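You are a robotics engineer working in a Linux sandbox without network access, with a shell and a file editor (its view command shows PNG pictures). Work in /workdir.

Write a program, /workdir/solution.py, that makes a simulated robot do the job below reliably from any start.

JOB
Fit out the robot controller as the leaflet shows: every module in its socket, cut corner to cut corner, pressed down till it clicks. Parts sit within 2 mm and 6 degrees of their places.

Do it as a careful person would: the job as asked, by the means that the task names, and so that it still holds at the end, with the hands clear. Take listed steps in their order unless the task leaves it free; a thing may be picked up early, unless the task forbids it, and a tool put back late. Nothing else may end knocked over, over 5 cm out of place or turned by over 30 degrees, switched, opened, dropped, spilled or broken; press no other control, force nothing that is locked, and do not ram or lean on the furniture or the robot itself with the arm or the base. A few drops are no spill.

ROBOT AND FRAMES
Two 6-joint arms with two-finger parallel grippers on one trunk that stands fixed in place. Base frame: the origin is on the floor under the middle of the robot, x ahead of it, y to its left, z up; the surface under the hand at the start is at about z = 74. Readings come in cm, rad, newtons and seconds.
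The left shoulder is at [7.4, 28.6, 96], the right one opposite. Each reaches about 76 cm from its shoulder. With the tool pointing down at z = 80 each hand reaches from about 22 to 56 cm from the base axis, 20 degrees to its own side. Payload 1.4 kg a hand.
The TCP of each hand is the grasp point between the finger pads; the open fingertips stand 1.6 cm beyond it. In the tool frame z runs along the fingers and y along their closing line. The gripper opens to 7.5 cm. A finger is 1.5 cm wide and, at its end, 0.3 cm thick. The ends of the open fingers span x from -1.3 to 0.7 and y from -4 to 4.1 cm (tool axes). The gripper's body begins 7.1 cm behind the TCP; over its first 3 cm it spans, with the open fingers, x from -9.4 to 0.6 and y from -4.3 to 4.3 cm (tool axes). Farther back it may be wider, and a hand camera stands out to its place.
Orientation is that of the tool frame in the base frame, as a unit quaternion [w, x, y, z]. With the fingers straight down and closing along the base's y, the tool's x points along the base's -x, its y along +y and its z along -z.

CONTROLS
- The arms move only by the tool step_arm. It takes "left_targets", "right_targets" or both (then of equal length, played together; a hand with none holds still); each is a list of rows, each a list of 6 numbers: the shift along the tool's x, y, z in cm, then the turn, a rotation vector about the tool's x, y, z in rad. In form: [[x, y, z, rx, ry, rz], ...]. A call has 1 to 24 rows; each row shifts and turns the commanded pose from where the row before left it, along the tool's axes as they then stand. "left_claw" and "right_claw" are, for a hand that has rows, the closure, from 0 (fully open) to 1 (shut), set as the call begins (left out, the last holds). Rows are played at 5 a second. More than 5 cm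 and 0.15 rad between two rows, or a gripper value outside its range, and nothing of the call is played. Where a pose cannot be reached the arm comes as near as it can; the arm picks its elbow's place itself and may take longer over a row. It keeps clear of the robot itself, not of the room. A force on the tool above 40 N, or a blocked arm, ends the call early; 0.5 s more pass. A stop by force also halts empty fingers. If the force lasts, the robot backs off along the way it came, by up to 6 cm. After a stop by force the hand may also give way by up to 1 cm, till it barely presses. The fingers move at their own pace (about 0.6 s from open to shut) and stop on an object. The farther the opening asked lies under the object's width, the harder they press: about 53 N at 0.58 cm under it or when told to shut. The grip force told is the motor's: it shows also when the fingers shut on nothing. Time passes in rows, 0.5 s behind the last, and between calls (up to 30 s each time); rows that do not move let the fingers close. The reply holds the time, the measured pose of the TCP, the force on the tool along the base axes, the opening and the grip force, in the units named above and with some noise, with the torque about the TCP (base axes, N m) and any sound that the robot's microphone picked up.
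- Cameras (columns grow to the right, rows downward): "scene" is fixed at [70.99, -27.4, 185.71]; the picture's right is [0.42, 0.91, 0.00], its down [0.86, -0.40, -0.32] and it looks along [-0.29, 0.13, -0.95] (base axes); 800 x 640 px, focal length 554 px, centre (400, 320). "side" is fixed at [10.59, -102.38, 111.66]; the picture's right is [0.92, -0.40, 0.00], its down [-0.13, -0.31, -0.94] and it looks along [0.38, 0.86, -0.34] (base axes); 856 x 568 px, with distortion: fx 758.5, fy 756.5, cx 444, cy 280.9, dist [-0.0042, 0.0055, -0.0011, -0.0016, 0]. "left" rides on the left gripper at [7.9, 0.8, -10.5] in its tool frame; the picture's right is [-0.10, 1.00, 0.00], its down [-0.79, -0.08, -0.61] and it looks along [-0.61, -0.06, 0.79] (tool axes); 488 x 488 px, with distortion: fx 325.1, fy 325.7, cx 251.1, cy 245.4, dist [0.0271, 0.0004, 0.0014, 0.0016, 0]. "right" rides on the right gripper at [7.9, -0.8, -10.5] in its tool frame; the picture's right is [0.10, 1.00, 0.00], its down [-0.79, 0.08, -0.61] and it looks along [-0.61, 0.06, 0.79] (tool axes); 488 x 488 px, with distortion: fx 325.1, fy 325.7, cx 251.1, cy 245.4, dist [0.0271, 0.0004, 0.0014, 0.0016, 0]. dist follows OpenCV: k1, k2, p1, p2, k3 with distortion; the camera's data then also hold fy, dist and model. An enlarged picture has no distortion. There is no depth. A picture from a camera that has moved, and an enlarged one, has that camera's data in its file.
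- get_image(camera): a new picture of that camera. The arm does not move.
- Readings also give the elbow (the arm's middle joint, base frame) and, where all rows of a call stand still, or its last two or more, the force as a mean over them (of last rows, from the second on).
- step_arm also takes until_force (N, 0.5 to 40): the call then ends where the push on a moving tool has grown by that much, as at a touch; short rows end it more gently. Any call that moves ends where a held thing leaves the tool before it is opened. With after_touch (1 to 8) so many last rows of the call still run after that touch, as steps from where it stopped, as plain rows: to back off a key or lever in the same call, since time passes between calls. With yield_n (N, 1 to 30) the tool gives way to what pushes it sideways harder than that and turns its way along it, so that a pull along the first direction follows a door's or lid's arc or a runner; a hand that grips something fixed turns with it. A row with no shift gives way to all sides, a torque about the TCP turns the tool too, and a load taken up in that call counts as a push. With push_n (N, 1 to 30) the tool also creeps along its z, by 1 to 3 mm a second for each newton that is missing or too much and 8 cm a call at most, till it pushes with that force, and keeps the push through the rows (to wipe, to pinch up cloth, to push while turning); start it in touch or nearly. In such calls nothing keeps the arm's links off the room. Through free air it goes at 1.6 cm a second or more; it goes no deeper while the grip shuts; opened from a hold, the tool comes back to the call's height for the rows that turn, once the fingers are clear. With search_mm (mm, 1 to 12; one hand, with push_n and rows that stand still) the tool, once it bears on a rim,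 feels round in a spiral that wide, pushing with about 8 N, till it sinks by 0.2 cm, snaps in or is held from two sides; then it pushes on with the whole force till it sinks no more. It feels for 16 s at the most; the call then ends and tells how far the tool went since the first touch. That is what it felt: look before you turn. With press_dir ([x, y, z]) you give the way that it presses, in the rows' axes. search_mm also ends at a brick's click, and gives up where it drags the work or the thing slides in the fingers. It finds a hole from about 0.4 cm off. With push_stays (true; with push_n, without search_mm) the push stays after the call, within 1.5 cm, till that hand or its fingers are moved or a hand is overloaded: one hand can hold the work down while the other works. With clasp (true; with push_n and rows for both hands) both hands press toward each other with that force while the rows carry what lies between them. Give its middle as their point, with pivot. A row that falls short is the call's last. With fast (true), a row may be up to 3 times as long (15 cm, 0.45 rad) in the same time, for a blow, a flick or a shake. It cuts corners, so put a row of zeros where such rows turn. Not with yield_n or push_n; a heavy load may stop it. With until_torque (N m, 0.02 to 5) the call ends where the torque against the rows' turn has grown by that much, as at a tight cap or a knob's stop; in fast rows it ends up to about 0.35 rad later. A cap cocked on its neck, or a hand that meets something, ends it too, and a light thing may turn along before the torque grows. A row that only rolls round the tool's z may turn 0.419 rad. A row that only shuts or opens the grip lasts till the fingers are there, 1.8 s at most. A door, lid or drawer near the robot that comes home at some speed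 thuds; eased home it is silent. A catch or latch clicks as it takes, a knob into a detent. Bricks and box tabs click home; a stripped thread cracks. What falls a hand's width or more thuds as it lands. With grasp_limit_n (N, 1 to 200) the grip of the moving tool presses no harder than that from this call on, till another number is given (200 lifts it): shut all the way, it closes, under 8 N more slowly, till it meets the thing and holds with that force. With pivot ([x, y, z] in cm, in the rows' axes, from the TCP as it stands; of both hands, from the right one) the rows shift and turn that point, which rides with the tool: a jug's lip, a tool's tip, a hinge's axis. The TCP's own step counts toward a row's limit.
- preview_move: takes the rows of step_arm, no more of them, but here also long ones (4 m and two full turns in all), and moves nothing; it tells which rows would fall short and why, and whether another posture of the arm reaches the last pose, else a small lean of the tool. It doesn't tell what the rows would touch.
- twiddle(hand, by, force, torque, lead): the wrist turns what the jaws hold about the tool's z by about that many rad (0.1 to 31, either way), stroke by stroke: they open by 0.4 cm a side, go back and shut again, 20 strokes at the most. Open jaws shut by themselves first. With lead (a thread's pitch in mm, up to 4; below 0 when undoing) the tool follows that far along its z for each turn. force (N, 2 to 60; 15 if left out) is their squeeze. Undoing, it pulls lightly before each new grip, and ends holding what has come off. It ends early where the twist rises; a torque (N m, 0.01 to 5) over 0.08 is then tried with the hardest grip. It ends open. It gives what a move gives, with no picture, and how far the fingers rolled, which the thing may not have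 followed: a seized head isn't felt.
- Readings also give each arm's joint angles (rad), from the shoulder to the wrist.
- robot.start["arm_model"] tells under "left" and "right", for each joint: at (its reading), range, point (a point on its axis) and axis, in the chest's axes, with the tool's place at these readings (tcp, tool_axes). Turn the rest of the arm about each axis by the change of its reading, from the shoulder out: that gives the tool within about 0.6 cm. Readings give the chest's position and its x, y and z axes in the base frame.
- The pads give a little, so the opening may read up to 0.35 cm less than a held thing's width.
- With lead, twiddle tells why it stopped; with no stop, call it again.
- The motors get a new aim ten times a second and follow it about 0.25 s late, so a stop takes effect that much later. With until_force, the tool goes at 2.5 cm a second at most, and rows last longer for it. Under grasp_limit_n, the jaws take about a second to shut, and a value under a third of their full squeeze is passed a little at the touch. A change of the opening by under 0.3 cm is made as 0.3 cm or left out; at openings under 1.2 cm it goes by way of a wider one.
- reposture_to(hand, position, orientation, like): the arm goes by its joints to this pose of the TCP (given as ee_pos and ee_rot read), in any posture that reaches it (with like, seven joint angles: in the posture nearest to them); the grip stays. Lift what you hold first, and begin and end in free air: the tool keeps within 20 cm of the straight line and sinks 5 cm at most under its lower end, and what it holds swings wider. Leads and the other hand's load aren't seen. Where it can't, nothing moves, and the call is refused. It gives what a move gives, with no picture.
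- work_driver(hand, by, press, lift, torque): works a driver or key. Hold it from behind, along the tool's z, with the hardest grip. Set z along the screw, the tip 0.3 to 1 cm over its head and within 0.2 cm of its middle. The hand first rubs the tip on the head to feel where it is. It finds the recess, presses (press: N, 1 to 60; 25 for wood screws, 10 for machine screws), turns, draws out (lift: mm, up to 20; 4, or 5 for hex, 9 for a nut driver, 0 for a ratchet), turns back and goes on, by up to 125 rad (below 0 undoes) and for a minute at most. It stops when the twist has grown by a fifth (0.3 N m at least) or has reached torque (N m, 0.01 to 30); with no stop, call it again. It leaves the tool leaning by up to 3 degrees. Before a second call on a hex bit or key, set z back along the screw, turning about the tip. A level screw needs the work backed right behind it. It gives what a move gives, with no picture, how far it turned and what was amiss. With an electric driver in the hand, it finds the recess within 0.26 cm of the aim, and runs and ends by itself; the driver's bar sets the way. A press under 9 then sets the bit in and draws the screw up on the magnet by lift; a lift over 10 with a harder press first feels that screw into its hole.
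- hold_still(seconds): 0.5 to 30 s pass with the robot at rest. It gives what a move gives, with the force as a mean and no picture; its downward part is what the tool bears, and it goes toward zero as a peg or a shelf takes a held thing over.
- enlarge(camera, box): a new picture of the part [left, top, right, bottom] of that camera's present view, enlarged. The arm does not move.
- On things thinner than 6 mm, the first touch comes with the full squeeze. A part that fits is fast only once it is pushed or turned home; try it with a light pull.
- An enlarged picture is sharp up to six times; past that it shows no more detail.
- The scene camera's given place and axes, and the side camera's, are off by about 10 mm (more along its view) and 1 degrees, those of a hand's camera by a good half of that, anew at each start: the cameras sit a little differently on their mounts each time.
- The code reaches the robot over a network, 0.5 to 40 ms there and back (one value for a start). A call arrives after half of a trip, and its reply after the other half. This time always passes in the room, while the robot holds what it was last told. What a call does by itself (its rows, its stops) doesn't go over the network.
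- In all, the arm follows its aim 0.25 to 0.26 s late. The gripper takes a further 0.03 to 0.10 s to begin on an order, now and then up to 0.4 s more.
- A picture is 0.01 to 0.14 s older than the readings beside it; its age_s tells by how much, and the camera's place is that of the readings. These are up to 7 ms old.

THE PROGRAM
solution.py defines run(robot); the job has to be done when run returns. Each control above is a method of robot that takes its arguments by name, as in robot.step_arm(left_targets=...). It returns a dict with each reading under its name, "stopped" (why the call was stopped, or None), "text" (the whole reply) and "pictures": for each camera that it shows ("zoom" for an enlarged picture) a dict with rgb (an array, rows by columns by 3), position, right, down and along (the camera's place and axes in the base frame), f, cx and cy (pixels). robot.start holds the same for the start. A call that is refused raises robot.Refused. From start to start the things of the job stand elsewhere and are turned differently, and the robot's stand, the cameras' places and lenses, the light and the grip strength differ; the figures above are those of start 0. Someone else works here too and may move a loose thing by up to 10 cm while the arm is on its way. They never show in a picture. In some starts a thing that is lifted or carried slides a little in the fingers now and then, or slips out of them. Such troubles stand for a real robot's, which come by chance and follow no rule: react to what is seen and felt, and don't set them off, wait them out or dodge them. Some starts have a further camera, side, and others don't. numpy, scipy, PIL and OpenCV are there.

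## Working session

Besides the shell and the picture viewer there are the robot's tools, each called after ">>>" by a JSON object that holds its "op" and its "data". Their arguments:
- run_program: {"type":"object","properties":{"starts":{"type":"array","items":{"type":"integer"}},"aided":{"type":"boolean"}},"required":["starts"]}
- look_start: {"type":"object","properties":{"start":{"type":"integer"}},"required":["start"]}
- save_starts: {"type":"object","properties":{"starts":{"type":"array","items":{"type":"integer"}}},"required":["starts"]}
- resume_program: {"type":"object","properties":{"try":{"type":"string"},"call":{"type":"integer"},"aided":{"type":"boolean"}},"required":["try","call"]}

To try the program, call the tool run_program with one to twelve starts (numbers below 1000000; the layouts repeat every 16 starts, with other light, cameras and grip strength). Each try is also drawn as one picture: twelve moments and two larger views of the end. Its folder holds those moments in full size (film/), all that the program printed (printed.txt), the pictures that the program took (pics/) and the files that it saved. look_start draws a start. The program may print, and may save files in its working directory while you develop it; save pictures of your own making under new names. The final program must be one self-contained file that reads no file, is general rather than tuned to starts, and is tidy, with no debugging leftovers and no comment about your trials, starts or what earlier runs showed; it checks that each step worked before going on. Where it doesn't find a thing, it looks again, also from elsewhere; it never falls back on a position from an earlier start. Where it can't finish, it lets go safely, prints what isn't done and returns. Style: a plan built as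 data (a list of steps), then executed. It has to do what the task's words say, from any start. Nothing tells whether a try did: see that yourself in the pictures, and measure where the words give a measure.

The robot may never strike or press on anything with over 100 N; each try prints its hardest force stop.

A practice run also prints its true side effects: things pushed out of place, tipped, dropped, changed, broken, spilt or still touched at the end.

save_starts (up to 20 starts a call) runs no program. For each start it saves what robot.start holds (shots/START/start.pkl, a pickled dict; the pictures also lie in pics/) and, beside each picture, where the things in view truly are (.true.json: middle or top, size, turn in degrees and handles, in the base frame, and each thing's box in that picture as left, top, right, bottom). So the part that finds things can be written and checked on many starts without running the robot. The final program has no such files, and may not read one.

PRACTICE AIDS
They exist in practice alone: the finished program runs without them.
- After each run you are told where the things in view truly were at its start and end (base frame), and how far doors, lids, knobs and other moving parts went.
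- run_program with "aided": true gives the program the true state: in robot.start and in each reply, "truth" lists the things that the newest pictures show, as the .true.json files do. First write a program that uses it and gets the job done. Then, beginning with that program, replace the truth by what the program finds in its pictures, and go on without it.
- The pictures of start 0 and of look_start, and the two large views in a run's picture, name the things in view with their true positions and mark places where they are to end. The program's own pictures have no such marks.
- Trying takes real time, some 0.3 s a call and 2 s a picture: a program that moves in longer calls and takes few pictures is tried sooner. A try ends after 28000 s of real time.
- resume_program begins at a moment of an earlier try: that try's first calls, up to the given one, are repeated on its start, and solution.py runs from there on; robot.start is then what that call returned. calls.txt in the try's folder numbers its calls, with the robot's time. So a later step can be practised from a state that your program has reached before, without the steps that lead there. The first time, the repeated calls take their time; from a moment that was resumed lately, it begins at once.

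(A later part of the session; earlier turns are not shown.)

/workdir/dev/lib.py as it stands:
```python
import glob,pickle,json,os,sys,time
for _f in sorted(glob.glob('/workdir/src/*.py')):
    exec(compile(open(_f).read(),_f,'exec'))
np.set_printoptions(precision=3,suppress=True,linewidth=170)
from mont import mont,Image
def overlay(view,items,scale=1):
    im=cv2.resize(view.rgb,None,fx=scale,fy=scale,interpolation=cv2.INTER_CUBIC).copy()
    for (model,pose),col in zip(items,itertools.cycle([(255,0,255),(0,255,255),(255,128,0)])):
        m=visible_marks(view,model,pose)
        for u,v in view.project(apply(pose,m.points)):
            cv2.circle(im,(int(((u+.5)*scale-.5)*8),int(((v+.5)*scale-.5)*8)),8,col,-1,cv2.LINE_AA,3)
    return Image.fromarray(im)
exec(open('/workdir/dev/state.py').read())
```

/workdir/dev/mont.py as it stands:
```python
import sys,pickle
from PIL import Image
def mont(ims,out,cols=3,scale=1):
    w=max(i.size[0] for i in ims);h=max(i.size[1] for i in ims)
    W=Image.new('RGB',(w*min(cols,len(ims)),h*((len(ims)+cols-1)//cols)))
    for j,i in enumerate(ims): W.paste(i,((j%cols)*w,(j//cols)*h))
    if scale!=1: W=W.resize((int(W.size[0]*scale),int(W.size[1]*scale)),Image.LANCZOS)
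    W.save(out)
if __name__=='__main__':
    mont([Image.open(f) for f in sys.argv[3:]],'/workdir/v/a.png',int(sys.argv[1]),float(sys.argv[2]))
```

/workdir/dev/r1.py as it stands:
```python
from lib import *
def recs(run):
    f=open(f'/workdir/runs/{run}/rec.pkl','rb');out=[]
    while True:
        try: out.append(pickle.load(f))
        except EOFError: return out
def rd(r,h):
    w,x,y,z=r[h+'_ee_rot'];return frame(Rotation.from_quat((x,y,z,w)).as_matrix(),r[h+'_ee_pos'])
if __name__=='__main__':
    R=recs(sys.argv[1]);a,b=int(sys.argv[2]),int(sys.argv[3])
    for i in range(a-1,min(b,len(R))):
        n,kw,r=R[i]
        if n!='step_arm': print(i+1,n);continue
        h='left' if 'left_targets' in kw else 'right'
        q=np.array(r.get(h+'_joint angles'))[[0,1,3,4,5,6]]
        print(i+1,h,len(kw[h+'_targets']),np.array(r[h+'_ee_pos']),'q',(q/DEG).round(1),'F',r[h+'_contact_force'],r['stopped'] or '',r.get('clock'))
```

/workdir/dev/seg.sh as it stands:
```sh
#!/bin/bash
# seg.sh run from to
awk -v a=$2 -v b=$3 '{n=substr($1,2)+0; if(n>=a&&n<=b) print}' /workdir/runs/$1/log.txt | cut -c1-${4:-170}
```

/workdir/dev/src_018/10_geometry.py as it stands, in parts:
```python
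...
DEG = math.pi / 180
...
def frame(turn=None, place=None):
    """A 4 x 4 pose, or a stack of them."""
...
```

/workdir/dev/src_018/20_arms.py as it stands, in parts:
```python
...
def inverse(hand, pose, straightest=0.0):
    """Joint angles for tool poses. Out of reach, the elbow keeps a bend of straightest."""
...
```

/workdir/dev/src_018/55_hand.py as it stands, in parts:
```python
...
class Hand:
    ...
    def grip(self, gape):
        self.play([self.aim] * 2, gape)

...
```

```bash
cd /workdir/dev; cat > a1.py <<'E'
from r1 import *
for run in sorted(glob.glob('/workdir/runs/018_*')):
    run=os.path.basename(run);R=recs(run);last=-9
    for i,(n,kw,r) in enumerate(R):
        if n=='reposture_to':
            if i-last<4: continue
            last=i
            h=kw['hand'];w,x,y,z=kw['orientation'];want=frame(Rotation.from_quat((x,y,z,w)).as_matrix(),kw['position'])
            q=inverse(h,rd(r,h));qw=inverse(h,want)
            print(run[4:],i+1,h,'op',r[h+'_opening'],'q',(qw/DEG).round(0),'dq',((q-qw)/DEG).round(1),'dp',(rd(r,h)[:3,3]-want[:3,3]).round(1),'F',r[h+'_contact_force'])
E
python a1.py | cut -c1-200
```

```text
start11 153 left op 6.37 q [-30.  46. 103. -28.  66. -26.] dq [ 0.   0.5  0.6  2.2  0.6 -0.1] dp [-1.  -0.4 -1.5] F [0.2, -0.8, -1.8]
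start11 159 left op 6.37 q [-32.  42. 111. -31.  64. -27.] dq [ 0.1  1.  -0.3  2.1  0.5 -0.1] dp [-0.6 -0.3 -1.4] F [1.5, 1.5, -2.8]
start11 165 left op 6.37 q [-34.  48.  98. -24.  64. -28.] dq [0.2 0.5 0.7 1.6 0.9 0.2] dp [-0.8 -0.5 -1.5] F [-0.6, -0.1, -1.8]
start11 171 left op 6.37 q [-36.  44. 106. -27.  62. -29.] dq [ 0.2  0.7  0.5  1.7  0.5 -0.2] dp [-0.7 -0.6 -1.5] F [-0.7, -1.6, -1.2]
start11 177 left op 6.37 q [-30.  46. 103. -28.  66. -26.] dq [-0.1  0.4  0.7  2.4  0.4 -0.2] dp [-1.1 -0.4 -1.5] F [-1.4, -0.1, -1.5]
start11 183 left op 6.37 q [-32.  42. 111. -31.  64. -27.] dq [ 0.3  1.   0.2  1.7  0.7 -0.1] dp [-0.6 -0.5 -1.5] F [0.6, 0.1, -2.4]
start11 189 left op 6.37 q [-34.  48.  98. -24.  64. -28.] dq [0.1 0.5 0.8 1.7 0.6 0. ] dp [-0.9 -0.5 -1.5] F [-1.3, -1.7, -1.8]
start11 195 left op 6.37 q [-36.  44. 106. -27.  62. -29.] dq [ 0.1  1.  -0.1  1.7  0.3 -0.3] dp [-0.5 -0.4 -1.4] F [0.8, 0.6, -1.1]
start11 201 left op 6.37 q [ 13.  26. 131.  -1.  34. -75.] dq [ 0.1  0.4  0.2  1.1  1.6 -0.1] dp [-0.4  0.4 -0.8] F [-1.8, -0.4, -1.9]
start11 261 left op 3.98 q [18. 63. 42. 53. 97.  8.] dq [0.  0.8 0.7 0.4 0.2 0.1] dp [-0.6  0.3 -1.2] F [3.4, -0.6, -3.4]
start12 33 left op 7.5 q [ 58.  34.  85.  40. 125. -58.] dq [-0.1  0.3  0.6 -0.  -0.5  0.1] dp [-0.1  0.2 -0.6] F [-0.3, 0.5, -0.3]
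start12 44 left op 7.5 q [20. 68. 32. 68. 60. 62.] dq [-0.   1.1 -0.2  0.1  0.1  0.2] dp [-0.1  0.1 -0.9] F [4.0, -1.8, -0.2]
start12 137 left op 6.37 q [-19.  19. 147. -23.  50. -34.] dq [-0.1  0.5  0.4  1.5  1.1  0.2] dp [-0.9 -0.  -0.8] F [0.1, 0.3, -2.4]
start12 174 left op 3.97 q [12. 45. 86. 12. 98.  9.] dq [ 0.1  0.6  0.2  2.2 -0.2  0. ] dp [-1.1  0.1 -1. ] F [0.5, 0.2, -1.6]
start12 180 left op 3.97 q [ 14.  14. 141. -13.  78. -11.] dq [0.  0.3 0.2 2.  0.4 0.1] dp [-0.9  0.3 -0.6] F [-0.1, 0.3, -1.2]
start12 213 left op 3.97 q [11. 57. 56. 44. 94. 10.] dq [ 0.   0.6  0.4  1.  -0.2 -0.2] dp [-0.8  0.1 -0.9] F [2.0, 0.1, -0.8]
start12 293 left op 1.94 q [16. 63. 44. 50. 97. 15.] dq [ 0.2 -0.3  0.6  0.2  0.3 -0.2] dp [-0.3 -0.  -0.1] F [-4.7, 1.4, 0.2]
start12 319 left op 7.5 q [-90.  -1.  99.  82.  90.  -0.] dq [-0.  -0.1 -0.1 -0.1 -0.1 -0.4] dp [-0.   0.1  0. ] F [-0.7, 0.6, 0.6]
start12 340 right op 6.94 q [49. 69. 52. 64. 50. 80.] dq [ 0.1  0.1  0.6 -0.6  1.5  0. ] dp [ 0.1 -0.3 -0.7] F [-4.5, -3.8, -0.8]
start12 376 left op 2.56 q [ 22.  51.  72.  21. 105.  17.] dq [-0.1  0.3  0.   1.5 -0.2  0.3] dp [-0.6  0.2 -0.6] F [-0.6, 0.4, -1.4]
start12 559 right op 7.15 q [ 17.  75.  33.  55.  51. 115.] dq [-0.   1.   0.4  0.7  1.3  0.1] dp [-0.3 -0.4 -1.5] F [7.5, 1.4, -2.0]
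start12 595 right op 2.54 q [ 35.  59.  53.  28. 112.  30.] dq [ 0.   1.3 -0.2  1.2 -0.3 -0.1] dp [-0.6 -0.3 -1.5] F [1.5, 0.1, -0.3]
start12 632 left op 2.54 q [ 31.  65.  44.  37. 110.  24.] dq [-0.1  0.7 -0.4  1.4 -0.7 -0.3] dp [-0.5  0.2 -0.8] F [3.8, -3.3, -1.7]
start12 677 right op 5.9 q [ 13.  71.  41.  54.  51. 109.] dq [0.2 1.2 0.1 0.2 0.7 0.1] dp [-0.3  0.  -1.4] F [5.3, 0.7, -2.0]
start12 720 right op 5.9 q [  7.  69.  44.  57.  50. 102.] dq [-0.1  0.5  0.5 -0.   0.6 -0.1] dp [-0.2 -0.2 -0.8] F [-1.1, -0.2, -1.7]
start12 824 right op 1.94 q [20. 63. 42. 51. 96. 22.] dq [ 0.   1.5 -0.4  0.4  0.1  0. ] dp [-0.3 -0.1 -1.3] F [5.3, 1.4, -0.7]
start12 969 left op 5.36 q [-13.  79.  31.  36. 120.  32.] dq [-0.1 -1.7  1.8 -1.7 -0.2 -0.2] dp [0.3 0.2 0.9] F [-1.6, -0.1, -0.1]
start12 980 left op 0.0 q [-15.  67.  59.  18.  93. -85.] dq [ 0.1  0.3 -0.3  0.3 -0.   0.1] dp [-0.  -0.2 -0.3] F [-1.7, -1.2, 0.2]
start13 165 left op 3.95 q [28. 60. 48. 52. 99. 29.] dq [ 0.1  1.5 -0.1  0.7 -0.  -0.1] dp [-0.6  0.2 -1.4] F [1.6, -1.1, -2.0]
start13 222 left op 3.95 q [ 32.  43.  85.  14. 109.  28.] dq [ 0.2  0.3  1.1  0.9 -0.3 -0.2] dp [-1.   0.3 -1.1] F [1.5, 0.1, -3.5]
start13 269 left op 7.17 q [ 25.  66.  37.  67.  71. -61.] dq [-0.   0.5  1.5 -0.4  0.6  0.1] dp [-0.4  0.4 -1.2] F [-4.7, 2.0, -2.1]
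start14 133 left op 7.18 q [ 29.  57.  83.  74. 135. -51.] dq [-0.  -0.1  0.3 -1.5 -1.8  0.2] dp [-0.2 -0.2 -0.7] F [1.0, -0.8, -1.5]
start14 165 left op 3.98 q [ 24.  59.  50.  55. 100.  20.] dq [-0.   0.5  0.4  0.6 -0.4  0.1] dp [-0.6  0.2 -0.7] F [1.3, -0.3, -3.5]
start14 370 right op 7.15 q [ 18.  56.  70.  35.  51. 114.] dq [-0.   0.2  0.3  0.8  1.3 -0.2] dp [-0.2 -0.4 -0.8] F [-2.2, -0.1, -1.8]
start15 134 left op 7.17 q [21. 54. 94. 81. 98. -3.] dq [-0.   0.1  0.1 -2.9 -0.4 -0.1] dp [ 0.4 -0.3 -1.1] F [0.6, -0.2, -1.9]
start15 309 left op 2.56 q [ 20.  30. 107.  -2. 103.  19.] dq [-0.1  0.2  0.1  1.7 -0.3  0. ] dp [-0.6  0.2 -0.6] F [-0.4, 1.5, -0.7]
start15 475 left op 2.56 q [ 32.  40.  92.   7. 112.  27.] dq [-0.1  0.2  0.5  0.9 -0.7 -0.1] dp [-0.6  0.2 -0.7] F [-0.8, -0.4, -1.4]
start15 903 left op 4.3 q [-10.  61.  59.  29.  93.   9.] dq [-0.   0.  -0.5  0.5  0.   0. ] dp [0.  0.  0.2] F [0.7, -0.1, 0.0]
start2 136 left op 7.16 q [ 17.  19. 148. -49. 102.   8.] dq [-0.2  0.1  0.   2.3 -0.6 -0.1] dp [-0.6  0.2 -0.8] F [-0.2, 0.5, 0.1]
start2 180 left op 6.35 q [-10.  44. 103. -18.  55. -26.] dq [ 0.1  0.6 -0.2  2.1  0.9  0.1] dp [-0.6  0.  -1. ] F [1.4, 0.8, -2.3]
start2 240 left op 3.98 q [22. 53. 62. 33. 97. 19.] dq [-0.1  0.3  1.1  0.6 -0.3 -0.1] dp [-0.8  0.3 -0.9] F [0.0, 0.4, -2.5]
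start2 316 left op 1.94 q [27. 60. 49. 41. 99. 24.] dq [-0.   1.  -0.3  1.  -0.1 -0.1] dp [-0.4  0.2 -0.9] F [1.8, 0.3, -1.3]
start2 360 left op 2.56 q [ 32.  64.  41.  41. 105.  27.] dq [ 0.   1.5 -0.3  0.9 -0.3 -0. ] dp [-0.5  0.2 -1.5] F [4.0, -2.7, -0.6]
start2 398 right op 2.56 q [ 32.  63.  46.  36. 108.  29.] dq [-0.1  0.7 -0.4  1.5 -0.3 -0.1] dp [-0.5 -0.3 -0.8] F [-1.3, -1.3, -1.4]
start2 551 left op 2.56 q [ 38.  63.  48.  28. 113.  28.] dq [-0.   1.4 -0.1 -0.1 -0.3  0.2] dp [-0.2  0.1 -1.5] F [-0.9, 1.9, -2.7]
start2 587 right op 2.56 q [ 27.  60.  50.  39. 103.  26.] dq [ 0.2  0.5  0.5  0.8 -0.1 -0.1] dp [-0.7 -0.1 -0.9] F [-2.1, -0.5, -0.6]
start2 842 right op 5.9 q [ 26.  31. 113.  28.  70. -60.] dq [-0.1  0.2 -0.1  0.6  0.1 -0. ] dp [-0.2 -0.2 -0.1] F [-0.7, -0.7, -1.2]
start3 165 left op 3.98 q [27. 60. 48. 52. 96. 26.] dq [-0.   1.4 -0.9  1.3 -0.2 -0.4] dp [-0.4  0.2 -0.9] F [1.4, -0.8, -1.8]
start3 426 right op 2.56 q [18. 61. 45. 63. 92. 16.] dq [-0.   1.5 -0.8  0.7  0.4  0. ] dp [-0.2 -0.2 -0.9] F [2.9, 1.5, -1.0]
start4 335 left op 2.55 q [27. 60. 47. 55. 97. 26.] dq [ 0.   1.1  0.   0.5  0.  -0. ] dp [-0.5  0.2 -1.1] F [4.0, -1.6, -2.1]
start4 412 left op 2.55 q [ 36.  46.  81.  14. 113.  27.] dq [ 0.   0.3  0.1  1.3 -0.5  0.2] dp [-0.5  0.2 -0.6] F [0.0, 1.5, -1.6]
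start5 409 left op 2.57 q [ 34.  59.  49.  47. 106.  31.] dq [ 0.1  1.4 -1.1  1.5 -0.2  0.1] dp [-0.4  0.1 -0.9] F [1.2, -0.4, -1.8]
start5 483 left op 2.57 q [ 40.  55.  64.  25. 117.  32.] dq [ 0.   0.6  0.   1.4 -0.6  0.3] dp [-0.6  0.2 -0.9] F [0.5, -1.2, -1.4]
start6 163 left op 7.16 q [ 28.  58.  83.  67. 135. -50.] dq [ 0.   0.4 -0.1 -1.1 -2.1  0.2] dp [-0.2 -0.3 -0.8] F [-1.3, 1.0, -2.7]
start6 195 left op 3.98 q [23. 60. 45. 59. 92. 20.] dq [ 0.   0.2  0.4  1.9  0.1 -0.3] dp [-1.   0.4 -0.4] F [1.3, 0.4, -0.2]
start6 288 left op 1.94 q [29. 56. 55. 46. 98. 26.] dq [-0.   0.5  0.5 -0.1 -0.2 -0.3] dp [-0.3  0.1 -0.7] F [3.0, -1.9, 0.2]
start6 412 right op 7.16 q [ 13.  55.  72.  39.  49. 107.] dq [ 0.1  0.9 -0.   0.9  1.1 -0.1] dp [-0.3 -0.2 -1.1] F [1.7, -0.2, -2.7]
start6 540 right op 7.2 q [ -9.  50.  89.  -7.  64. -22.] dq [ 0.2 -0.2  0.1  0.   0.4 -0.2] dp [0.  0.  0.1] F [0.7, -0.4, 0.4]
start7 134 left op 7.17 q [22. 53. 88. 78. 96. -7.] dq [-0.1 -0.1 -0.  -2.4 -0.5 -0.1] dp [ 0.6 -0.4 -0.7] F [-0.3, 0.6, -1.8]
start9 134 left op 6.37 q [ 47.  40. 118.  60. 120. -37.] dq [-0.1  0.2  0.  -2.1 -1.3  0.1] dp [-0.  -0.4 -0.8] F [-0.5, -0.3, -3.1]
start9 219 left op 3.98 q [ 15.  33. 108.  -2. 102.   8.] dq [ 0.   0.6  0.2  2.3 -0.2  0. ] dp [-1.1  0.2 -1.1] F [0.2, 0.8, -2.1]
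start9 225 left op 3.98 q [ 50.  17. 134.  -8.  64. -33.] dq [-0.1  0.4  0.4  1.4  0.7  0.1] dp [-0.4  0.8 -0.8] F [0.0, -0.6, -1.8]
start9 491 left op 2.55 q [ 32.  43.  87.  12. 114.  21.] dq [ 0.   0.4  0.2  1.4 -0.5 -0. ] dp [-0.7  0.2 -0.8] F [-0.9, 0.0, -1.5]
```

```bash
cd /workdir/dev; cat > a2.py <<'E'
from r1 import *
for run in sorted(glob.glob('/workdir/runs/01[2-8]_*')):
    run=os.path.basename(run)
    if not os.path.exists(f'/workdir/runs/{run}/rec.pkl'): continue
    R=recs(run);grip={};ng=0
    for i,(n,kw,r) in enumerate(R):
        if n!='step_arm': continue
        h='left' if 'left_targets' in kw else 'right'
        if kw.get(h+'_claw')==1 and len(kw[h+'_targets'])==2: grip[h]=(i,r['clock'],np.array(r[h+'_ee_pos']),r[h+'_opening']);ng+=1
        if r.get('stopped') and 'left the tool' in r['stopped'] and h in grip:
            g=grip[h];p=np.array(r[h+'_ee_pos'])
            print(run,i+1,h,'pick#',ng,'w',g[3],'calls',i-g[0],'dt',round(r['clock']-g[1],1),'from',g[2].round(0),'at',p.round(0),'dist',round(np.linalg.norm(p-g[2]),1),'thud' in r['text'])
E
python a2.py | cut -c1-200
```

```text
012_start8 309 left pick# 7 w 2.55 calls 3 dt 4.3 from [27. 30. 78.] at [41. 25. 88.] dist 17.3 False
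018_start11 265 left pick# 3 w 3.98 calls 9 dt 13.8 from [34. 11. 79.] at [38. 11. 83.] dist 5.5 False
018_start12 768 right pick# 17 w 5.92 calls 3 dt 3.5 from [37. -1. 76.] at [37. -0. 84.] dist 7.4 False
018_start13 198 left pick# 3 w 3.95 calls 3 dt 3.7 from [33. -4. 80.] at [45. -1. 86.] dist 13.8 False
018_start13 1215 right pick# 31 w 2.59 calls 4 dt 7.3 from [ 48. -35.  75.] at [ 33. -11.  86.] dist 30.5 True
018_start14 304 left pick# 6 w 6.97 calls 3 dt 3.4 from [52. 43. 75.] at [51. 43. 83.] dist 7.4 False
018_start14 589 right pick# 14 w 5.91 calls 3 dt 3.9 from [30.  1. 77.] at [35.  1. 87.] dist 11.8 False
018_start15 347 left pick# 7 w 7.15 calls 3 dt 4.7 from [35. 56. 76.] at [35. 41. 81.] dist 15.5 False
018_start15 729 right pick# 18 w 3.5 calls 4 dt 8.1 from [37.  2. 77.] at [35. -5. 82.] dist 9.7 False
018_start2 473 left pick# 10 w 2.56 calls 3 dt 2.9 from [31. 32. 77.] at [32. 32. 85.] dist 8.3 False
018_start2 494 left pick# 11 w 2.56 calls 3 dt 3.4 from [31. 32. 77.] at [35. 33. 87.] dist 10.4 False
018_start2 1007 left pick# 26 w 4.1 calls 3 dt 3.5 from [56. 41. 76.] at [54. 31. 85.] dist 13.0 True
018_start2 1416 right pick# 38 w 1.69 calls 2 dt 1.7 from [41. -5. 77.] at [41. -5. 79.] dist 1.5 False
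018_start6 1063 right pick# 25 w 2.3 calls 3 dt 3.3 from [ 32. -35.  75.] at [ 32. -35.  87.] dist 12.3 False
018_start9 164 left pick# 2 w 3.98 calls 3 dt 3.5 from [27. 25. 79.] at [34. 24. 86.] dist 9.9 False
018_start9 436 left pick# 10 w 7.15 calls 3 dt 3.4 from [48. 55. 75.] at [48. 55. 87.] dist 11.9 False
```

```bash
cd /workdir; ls runs/018_start11/dbg | tail -12; ls runs/018_start11/pics | sed -n '30,60p' | tr '\n' ' '; ls runs/018_start11/film
```

```text
0231_held.jpg
0242_near.jpg
0247_near.jpg
0250_near.jpg
0258_held.jpg
0296_survey.jpg
0329_survey.jpg
0361_survey.jpg
0380_survey.jpg
0384_near.jpg
0388_near.jpg
0420_survey.jpg
016_zoom.png 018_zoom.json 018_zoom.png 019_zoom.json 019_zoom.png 020_zoom.json 020_zoom.png 021_zoom.json 021_zoom.png 022_zoom.json 022_zoom.png 023_zoom.json 023_zoom.png 025_zoom.json 025_zoom.png 026_zoom.json 026_zoom.png 027_zoom.json 027_zoom.png 034_left.json 034_left.png 039_left.json 039_left.png 043_left.json 043_left.png 048_left.json 048_left.png 053_left.json 053_left.png 058_left.json 058_left.png 00_0s.png
01_33s.png
02_80s.png
03_128s.png
04_182s.png
05_261s.png
06_341s.png
07_424s.png
08_447s.png
09_479s.png
10_517s.png
11_552s.png
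```

```bash
cd /workdir; python dev/mont.py 2 0.8 runs/018_start11/dbg/0296_survey.jpg runs/018_start11/film/07_424s.png; ls runs/018_start11/pics | grep zoom.png | tail -50 | tr '\n' ' '
```

```text
379_zoom.png 380_zoom.png 381_zoom.png 382_zoom.png 383_zoom.png 384_zoom.png 388_zoom.png 389_zoom.png 390_zoom.png 391_zoom.png 392_zoom.png 393_zoom.png 394_zoom.png 395_zoom.png 400_zoom.png 401_zoom.png 402_zoom.png 403_zoom.png 404_zoom.png 405_zoom.png 406_zoom.png 407_zoom.png 411_zoom.png 412_zoom.png 413_zoom.png 414_zoom.png 418_zoom.png 422_zoom.png 427_zoom.png 428_zoom.png 429_zoom.png 430_zoom.png 431_zoom.png 432_zoom.png 433_zoom.png 434_zoom.png 438_zoom.png 439_zoom.png 440_zoom.png 441_zoom.png 442_zoom.png 443_zoom.png 444_zoom.png 448_zoom.png 449_zoom.png 450_zoom.png 451_zoom.png 452_zoom.png 453_zoom.png 454_zoom.png 
```

View /workdir/v/a.png

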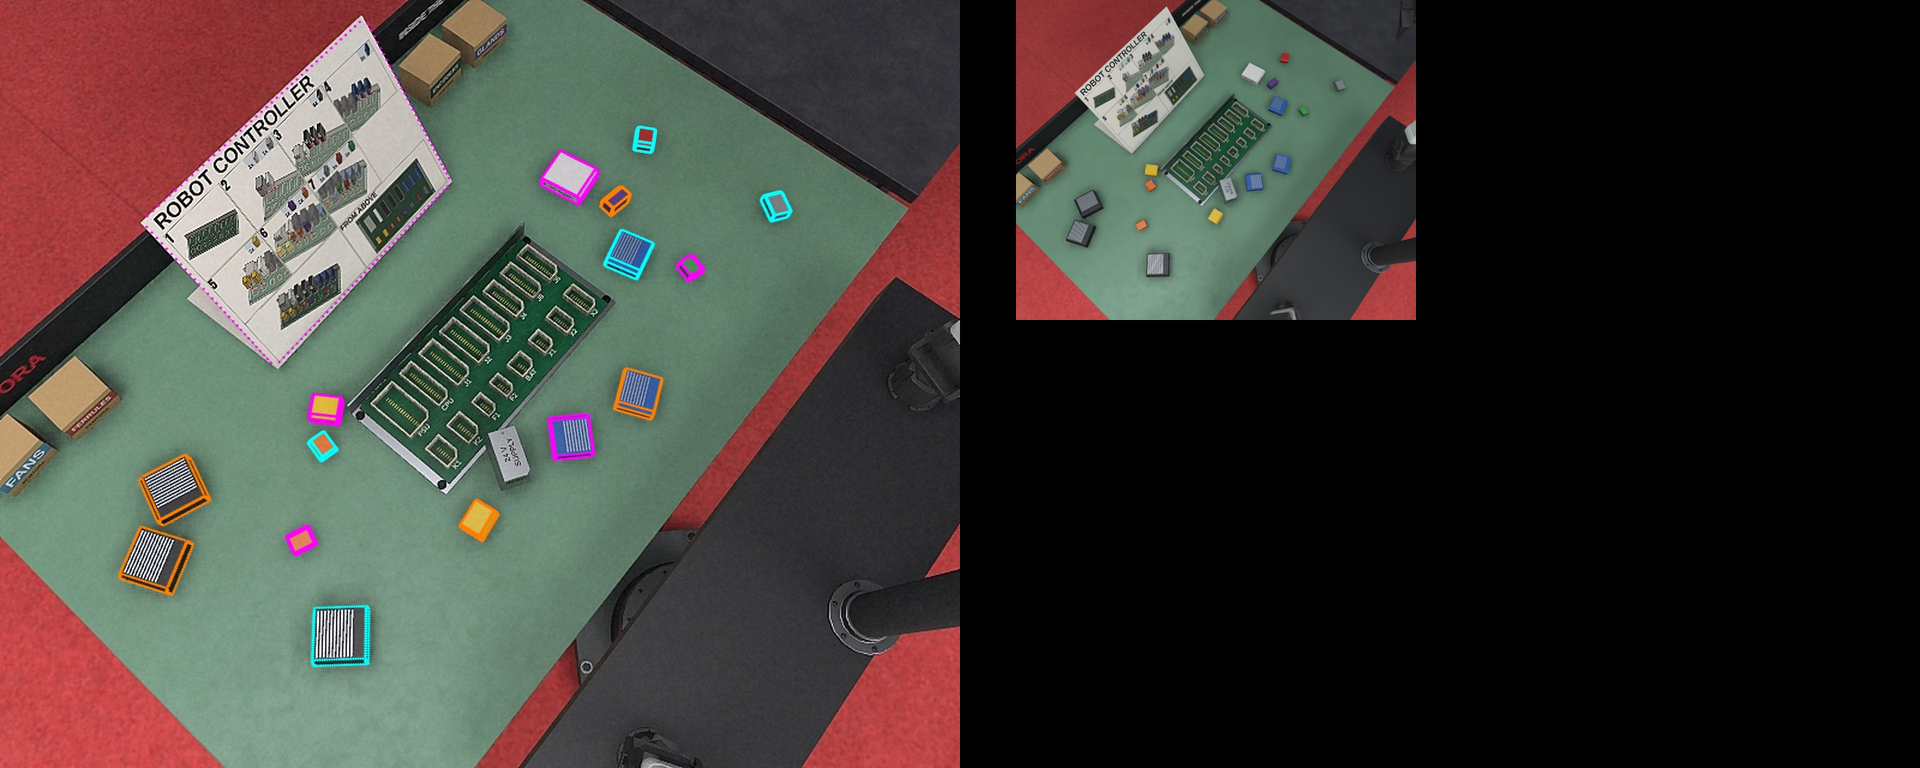

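```bash
cd /workdir; grep -n "green" runs/018_start5/log.txt | head -40 | cut -c1-170; ls runs/018_start5/dbg | awk -F_ '$1>=1120 && $1<=1270' | tr '\n' ' '
```

```text
16:[22 8]     green terminal block (31.4,-3.9,74.90)+x/0 yaw-28
322:[704 881]     green terminal block (31.4,-3.9,74.90)+x/0 yaw-28
501:[1051 1252] PLAN left green terminal block (31.4,-3.9,74.90)+x/0 yaw-28 z90 -> (35.0,3.0,74.90)+x/0 yaw60 q [49.74 59.53 66.18 55.34 88.92 22.27]
502:[1057 1269]   near green terminal block 0.89 210 (31.4,-4.0,74.96)+x/0 yaw-28 off [-0.07 -0.11  0.06] 0.3 doubt 0.029 0.2s
504:[1060 1271]   near green terminal block 0.89 210 (31.4,-4.0,74.98)+x/0 yaw-28 off [0.01 0.   0.02] 0.1 doubt 0.023 0.3s
508:[1068 1278]   held green terminal block 0.92 146 off [-0.03  0.    0.01] [0.07 0.69 0.06] y 0.0 doubt 0.024 0.1s
509:[1071 1283]   held green terminal block 0.91 146 off [-0.   -0.    0.01] [-0.04  0.06 -0.01] y 0.0 doubt 0.027 0.2s
513:[1083 1292]   near green terminal block 0.89 210 (35.2,2.9,74.94)+x/0 yaw60 off [ 0.07 -0.04  0.04] 0.2 doubt 0.026 0.2s
514:[1084 1292] PLAN left green terminal block (35.2,2.9,74.90)+x/0 yaw60 y40 -> (35.0,3.0,75.50)+z/0 yaw-120 q [ 46.2   33.12 140.09 -40.98 101.16  11.46]
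515:[1087 1300]   near green terminal block 0.85 211 (35.1,2.9,74.83)+x/1 yaw60 off [-0.03 -0.02 -0.07] 0.5 doubt 0.032 0.2s
517:[1091 1303]   near green terminal block 0.89 185 (35.2,2.9,74.84)+x/1 yaw60 off [ 0.01 -0.02  0.01] 0.2 doubt 0.027 0.3s
521:[1099 1310]   held green terminal block 0.87 94 off [ 0.03 -0.   -0.01] [ 0.02  4.93 -0.09] y -0.0 doubt 0.19 0.1s
522:[1103 1317]   held green terminal block 0.87 94 off [ 0.01 -0.   -0.01] [-0.03  0.    0.07] y -0.0 doubt 0.051 0.1s
526:[1115 1326]   near green terminal block 0.8 127 (34.9,2.9,75.06)+z/0 yaw-120 off [ 0.01 -0.03 -0.44] 0.2 doubt 0.047 0.2s
530:[1120 1334]     green terminal block (35.0,2.9,75.50)-z/0 yaw-120
531:[1120 1334] PLAN right green terminal block (35.0,2.9,75.50)-z/0 yaw-120 y125 -> (35.0,-21.0,74.90)+x/0 yaw30 q [ 43.05  33.26 140.33 -52.02  74.47  -9.  ]
532:[1124 1345]   near green terminal block 0.59 199 (34.9,3.2,75.42)-z/0 yaw-110 off [-0.08  0.3  -0.08] 10.4 doubt 0.043 0.3s
533:[1124 1345] TROUBLE the green terminal block lies otherwise than planned for
547:[1156 1377] PLAN right green terminal block (34.9,3.2,75.50)-z/0 yaw-110 y125 -> (32.0,-9.0,74.90)+x/0 yaw180 q [ 39.88  33.75 137.37 -46.84  63.65 -17.69]
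548:[1159 1386]   near green terminal block 0.59 201 (35.0,3.0,75.49)-z/0 yaw-110 off [ 0.04 -0.21 -0.01] 0.3 doubt 0.031 0.2s
550:[1163 1388]   near green terminal block 0.63 200 (35.2,3.1,75.42)-z/0 yaw-113 off [ 0.18  0.14 -0.07] 3.5 doubt 0.036 0.3s
554:[1172 1396]   held green terminal block 0.56 127 off [ 0.02 -0.02  0.11] [ 0.11 -0.04 -0.1 ] y -0.02 doubt 0.04 0.2s
555:[1175 1402]   held green terminal block 0.53 125 off [-0.08  0.   -0.02] [-0.03 -0.02  0.07] y -0.02 doubt 0.045 0.2s
559:[1188 1412]   near green terminal block 0.74 151 (32.2,-8.9,74.53)+x/0 yaw179 off [ 0.11 -0.03 -0.37] 1.0 doubt 0.032 0.2s
560:[1189 1412] PLAN right green terminal block (32.2,-8.9,74.90)+x/0 yaw179 y55 -> (35.0,0.0,75.50)+z/0 yaw-150 q [ 11.82  33.21 141.25  -8.02  53.45 106.44]
561:[1193 1423]   near green terminal block 0.68 151 (32.2,-8.8,75.11)+x/0 yaw179 off [0.03 0.15 0.21] 0.1 doubt 0.05 0.2s
563:[1195 1424]   near green terminal block 0.67 151 (32.1,-8.7,75.15)+x/0 yaw179 off [-0.06  0.07  0.04] 0.2 doubt 0.046 0.3s
567:[1204 1432]   held green terminal block 0.53 124 off [-0.03  0.01 -0.04] [-0.03 -0.03  0.03] y 0.01 doubt 0.044 0.2s
568:[1208 1439]   held green terminal block 0.66 124 off [0.05 0.   0.09] [-0.08  0.01 -0.07] y 0.01 doubt 0.034 0.2s
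572:[1220 1449]   near green terminal block 0.74 203 (35.2,0.3,75.55)+z/0 yaw-150 off [-0.06  0.06  0.05] 0.3 doubt 0.031 0.2s
573:[1221 1449] PLAN right green terminal block (35.2,0.3,75.50)+z/0 yaw-150 x10 -> X1 q [ 43.17  42.26  93.98  41.95  96.97 104.32]
574:[1224 1455]   near green terminal block 0.73 191 (35.5,0.3,75.40)+z/0 yaw-150 off [ 0.25  0.   -0.1 ] 0.3 doubt 0.051 0.2s
576:[1227 1456]   near green terminal block 0.72 191 (35.4,0.3,75.45)+z/1 yaw-150 off [-0.05  0.01  0.05] 0.4 doubt 0.038 0.3s
580:[1234 1462]   held green terminal block 0.72 105 off [ 0.05 -0.02 -0.12] [ 0.1  -0.11 -0.21] y -0.02 doubt 0.032 0.2s
581:[1237 1467]   held green terminal block 0.7 105 off [ 0.02 -0.   -0.03] [-0.04 -0.07  0.06] y -0.02 doubt 0.037 0.2s
584:[1241 1468]   held green terminal block 0.73 105 off [-0.    0.    0.01] [-0.06 -0.01 -0.09] y -0.02 doubt 0.031 0.2s
593:[1254 1480]   held green terminal block 0.72 105 off [ 0.  0. -0.] [-0.03  0.01  0.01] y -0.01 doubt 0.032 0.2s
602:[1268 1492]   held green terminal block 0.71 105 off [0. 0. 0.] [-0.03  0.07  0.02] y -0.01 doubt 0.032 0.2s
611:[1283 1505]   held green terminal block 0.71 105 off [ 0.    0.   -0.01] [-0.05 -0.02  0.01] y -0.01 doubt 0.033 0.2s
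620:[1298 1518]   held green terminal block 0.74 105 off [ 0. -0. -0.] [ 0.02 -0.    0.  ] y -0.01 doubt 0.031 0.2s
1120_survey.jpg 1124_near.jpg 1128_near.jpg 1132_near.jpg 1140_held.jpg 1143_held.jpg 1155_near.jpg 1159_near.jpg 1163_near.jpg 1172_held.jpg 1175_held.jpg 1188_near.jpg 1193_near.jpg 1195_near.jpg 1204_held.jpg 1208_held.jpg 1220_near.jpg 1224_near.jpg 1227_near.jpg 1234_held.jpg 1237_held.jpg 1240_board.jpg 1241_held.jpg 1253_board.jpg 1254_held.jpg 1267_board.jpg 1268_held.jpg 
```

```bash
cd /workdir/runs/018_start5/dbg; python ../../../dev/mont.py 4 0.9 1091_near.jpg 1115_near.jpg 1124_near.jpg 1163_near.jpg 1188_near.jpg 1195_near.jpg 1220_near.jpg 1227_near.jpg
```

```text
(no output)
```

View /workdir/v/a.png

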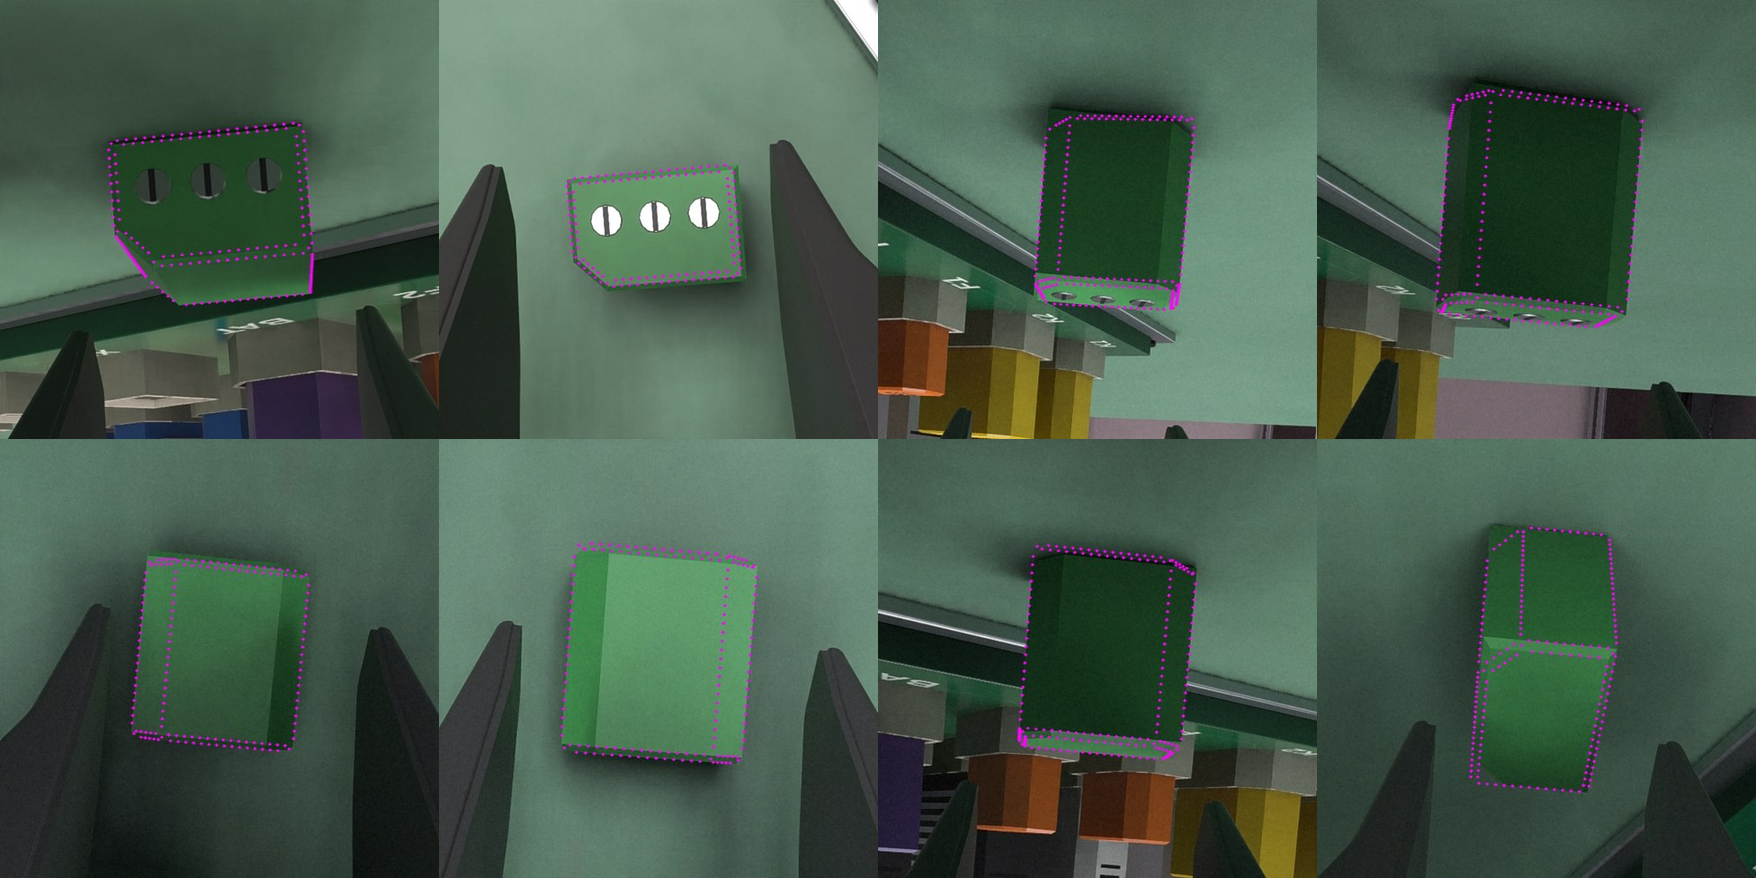

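```bash
cd /workdir; dev/seg.sh 018_start12 285 322 150; echo; dev/seg.sh 018_start2 800 825 150; echo; dev/seg.sh 018_start7 895 913 170; cd dev; python r1.py 018_start12 310 316
```

```text
[285 380]   sink [ 0.09 -0.17  0.07] 0.5 lag 0.14
[287 382]   grip 0 1.95 F [-0.7  0.4  0.6] lag 0.28
[289 384]   held processor module 0.89 115 off [ 0.23 -0.02 -0.03] [ 0.94  0.04 -0.32] y -0.02 doubt 0.037 0.2s
[293 392]   ANEW [0.32 0.7 ]
[295 392]   held processor module 0.91 114 off [-0.    0.01 -0.02] [-0.19 -0.04  0.08] y -0.01 doubt 0.042 0.2s
[297 394]   sink [-0.08  0.02 -0.05] 0.3 lag -0.28
[298 394]   board 0.91 256 [ 0.01  0.56 -0.03 -0.08  0.02  0.14]
[299 394]   held processor module 0.93 114 off [-0. -0.  0.] [ 0.04 -0.03  0.04] y -0.01 doubt 0.04 0.2s
[305 399]   sink [-0.02  0.03 -0.22] 0.4 lag -0.11
[307 402]   push [-0. -0. -4.] off [-0.13 -0.03  0.56] F [-2.9 -0.3  4.4]
[308 403]   push [-0. -0. -7.] off [-0.25 -0.01  0.37] F [-3.4  1.  10. ]
[309 404] TEXT heard: snap
[309 404]   push [ -0.  -0. -10.] off [-0.29  0.03 -0.07] F [-0.6  0.6  9.8]
[310 405]   push [0. 0. 0.] off [ 0.01 -0.07 -0.02] F [ 1.   0.5 -0.5]
[310 405]   PRESS home
[311 406]   grip 2.7 2.74 F [ 1.1 -1.5 -0.8] lag -0.1
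[314 409] PLAN left large amplifier (32.4,8.7,75.30)+x/0 yaw76 y40 -> (38.0,15.0,77.50)+z/0 yaw-120 q [ 41.41  29.21 148.39 -37.81 108.81  18.43]
[315 414] STOPPED stopped in row 12 (left hand): the force on the tool passed its limit at 65 N (the readings are from after the stop) (hand on the ro
[315 414] TROUBLE the left arm was stopped on its way
[316 414] PLAN right large amplifier (32.4,8.7,75.30)+x/0 yaw76 y40 -> (38.0,9.0,77.50)+z/0 yaw150 q [ 68.75  52.69  86.7   29.57 139.51  82.79]
[319 422]   ANEW [0.08 0.41]
[321 429] TROUBLE the right arm was stopped on its way
[322 429] PLAN right large amplifier (32.4,8.7,75.30)+x/0 yaw76 z90 -> (26.0,15.0,77.60)-y/0 yaw60 q [ 50.54  38.72 124.29 -34.54  70.99 -13.63]

[800 994]   held small amplifier 0.92 108 off [0.02 0.   0.02] [ 0.08  0.04 -0.3 ] y 0.0 doubt 0.034 0.2s
[804 1002]   held small amplifier 0.91 108 off [ 0.   -0.01 -0.01] [0.12 0.02 0.15] y -0.01 doubt 0.034 0.2s
[805 1003]   sink [-0.12 -0.07 -0.01] 0.3 lag -0.2
[806 1003]   board 0.91 152 [ 0.04  0.07 -0.04 -0.   -0.06 -0.03]
[807 1003]   held small amplifier 0.91 108 off [0.   0.01 0.  ] [-0.03 -0.   -0.03] y -0.01 doubt 0.03 0.2s
[811 1006]   sink [ 0.   -0.07 -0.09] 0.1 lag -0.21
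[813 1009]   push [-0. -0. -4.] off [-0.14 -0.14  0.5 ] F [-3.3 -1.4  6.3]
[814 1010]   push [-0. -0. -7.] off [-0.2  -0.13  0.4 ] F [-1.6 -1.2  8.5]
[815 1012]   push [ -0.  -0. -10.] off [-0.23 -0.13  0.31] F [-2.8 -0.7 10.7]
[816 1015]   push [ -0.  -0. -14.] off [-0.23 -0.15  0.27] F [-1.9  0.8  7.3]
[817 1018]   push [ -0.  -0. -18.] off [-0.2  -0.19  0.21] F [-3.3  0.   9.3]
[818 1020] STOPPED stopped in row 10 (right hand): the force on the tool passed its limit at 40 N (the readings are from after the stop); the commande
[818 1020] TEXT heard: snap
[818 1020]   push [ -0.  -0. -23.] off [-0.09 -0.09 -0.  ] F [-1.3 -0.7  2. ]
[819 1021]   push [0. 0. 0.] off [-0.05 -0.16 -0.02] F [-2.1 -0.3  3.8]
[819 1021]   PRESS home
[820 1023]   grip 2.7 2.72 F [ 0.4  0.5 -0.2] lag -0.33
[823 1025] PLAN right small amplifier (61.7,-41.6,75.00)+x/0 yaw-92 y110 -> (41.0,-12.0,75.00)+x/0 yaw-0 q [-13.51  64.1   57.19  39.92  83.94  -8.2 ]

[895 1108]   grip 5.4 5.41 F [ 1.1 -0.3  1.2] lag 0.09
[897 1110]   near safety relay 0.94 202 (34.9,0.0,75.13)+x/0 yaw60 off [-0.09  0.02  0.03] 0.3 doubt 0.019 0.4s
[898 1110] PLAN right safety relay (34.9,0.0,75.10)+x/0 yaw60 y55 -> (35.0,0.0,76.10)+z/0 yaw-150 q [ 66.42  51.79  96.39  35.51 123.13 -84.54]
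[901 1118]   near safety relay 0.97 147 (34.9,0.1,75.14)+x/0 yaw60 off [-0.05  0.04  0.04] 0.1 doubt 0.027 0.3s
[903 1120]   sink [-0.04  0.04  0.02] 0.1 lag 0.11
[904 1120]   near safety relay 0.97 147 (34.8,0.1,75.11)+x/0 yaw60 off [-0.09  0.02 -0.03] 0.1 doubt 0.022 0.3s
[906 1122]   sink [0.04 0.04 0.09] 0.2 lag 0.15
[908 1123]   sink [ 0.08 -0.17  0.02] 0.3 lag 0.11
[910 1126]   grip 0 3.53 F [0.5 0.2 0.7] lag 0.16
[912 1127]   held safety relay 0.94 134 off [ 0.11 -0.03  0.06] [ 0.58 -0.04 -0.79] y -0.03 doubt 0.022 0.2s
[912 1127] TROUBLE the right arm finds no free way
[913 1129] TROUBLE the right arm finds no free way
310 left 5 [60.57 15.44 79.56] q [15.9 66.8 43.8 47.2 97.2 14.4] F [1.0, 0.5, -0.5]  405.4
311 left 2 [60.64 15.42 79.59] q [15.9 66.7 43.9 46.9 97.1 14.4] F [1.1, -1.5, -0.8]  406.3
312 left 9 [60.67 15.4  83.33] q [15.9 66.2 36.3 55.1 97.1 14.3] F [5.8, -2.3, 0.0]  408.8
313 get_image
314 get_image
315 left 15 [35.75  8.59 89.87] q [ 42.1  -4.7 144.2 -12.3 107.2  12. ] F [1.8, 0.4, 6.8] stopped in row 12 (left hand): the force on the tool passed its limit at 65 N (the readings are from after the stop) (hand on the robot's body); the commanded pose is now the measured one 413.6
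316 get_image
```

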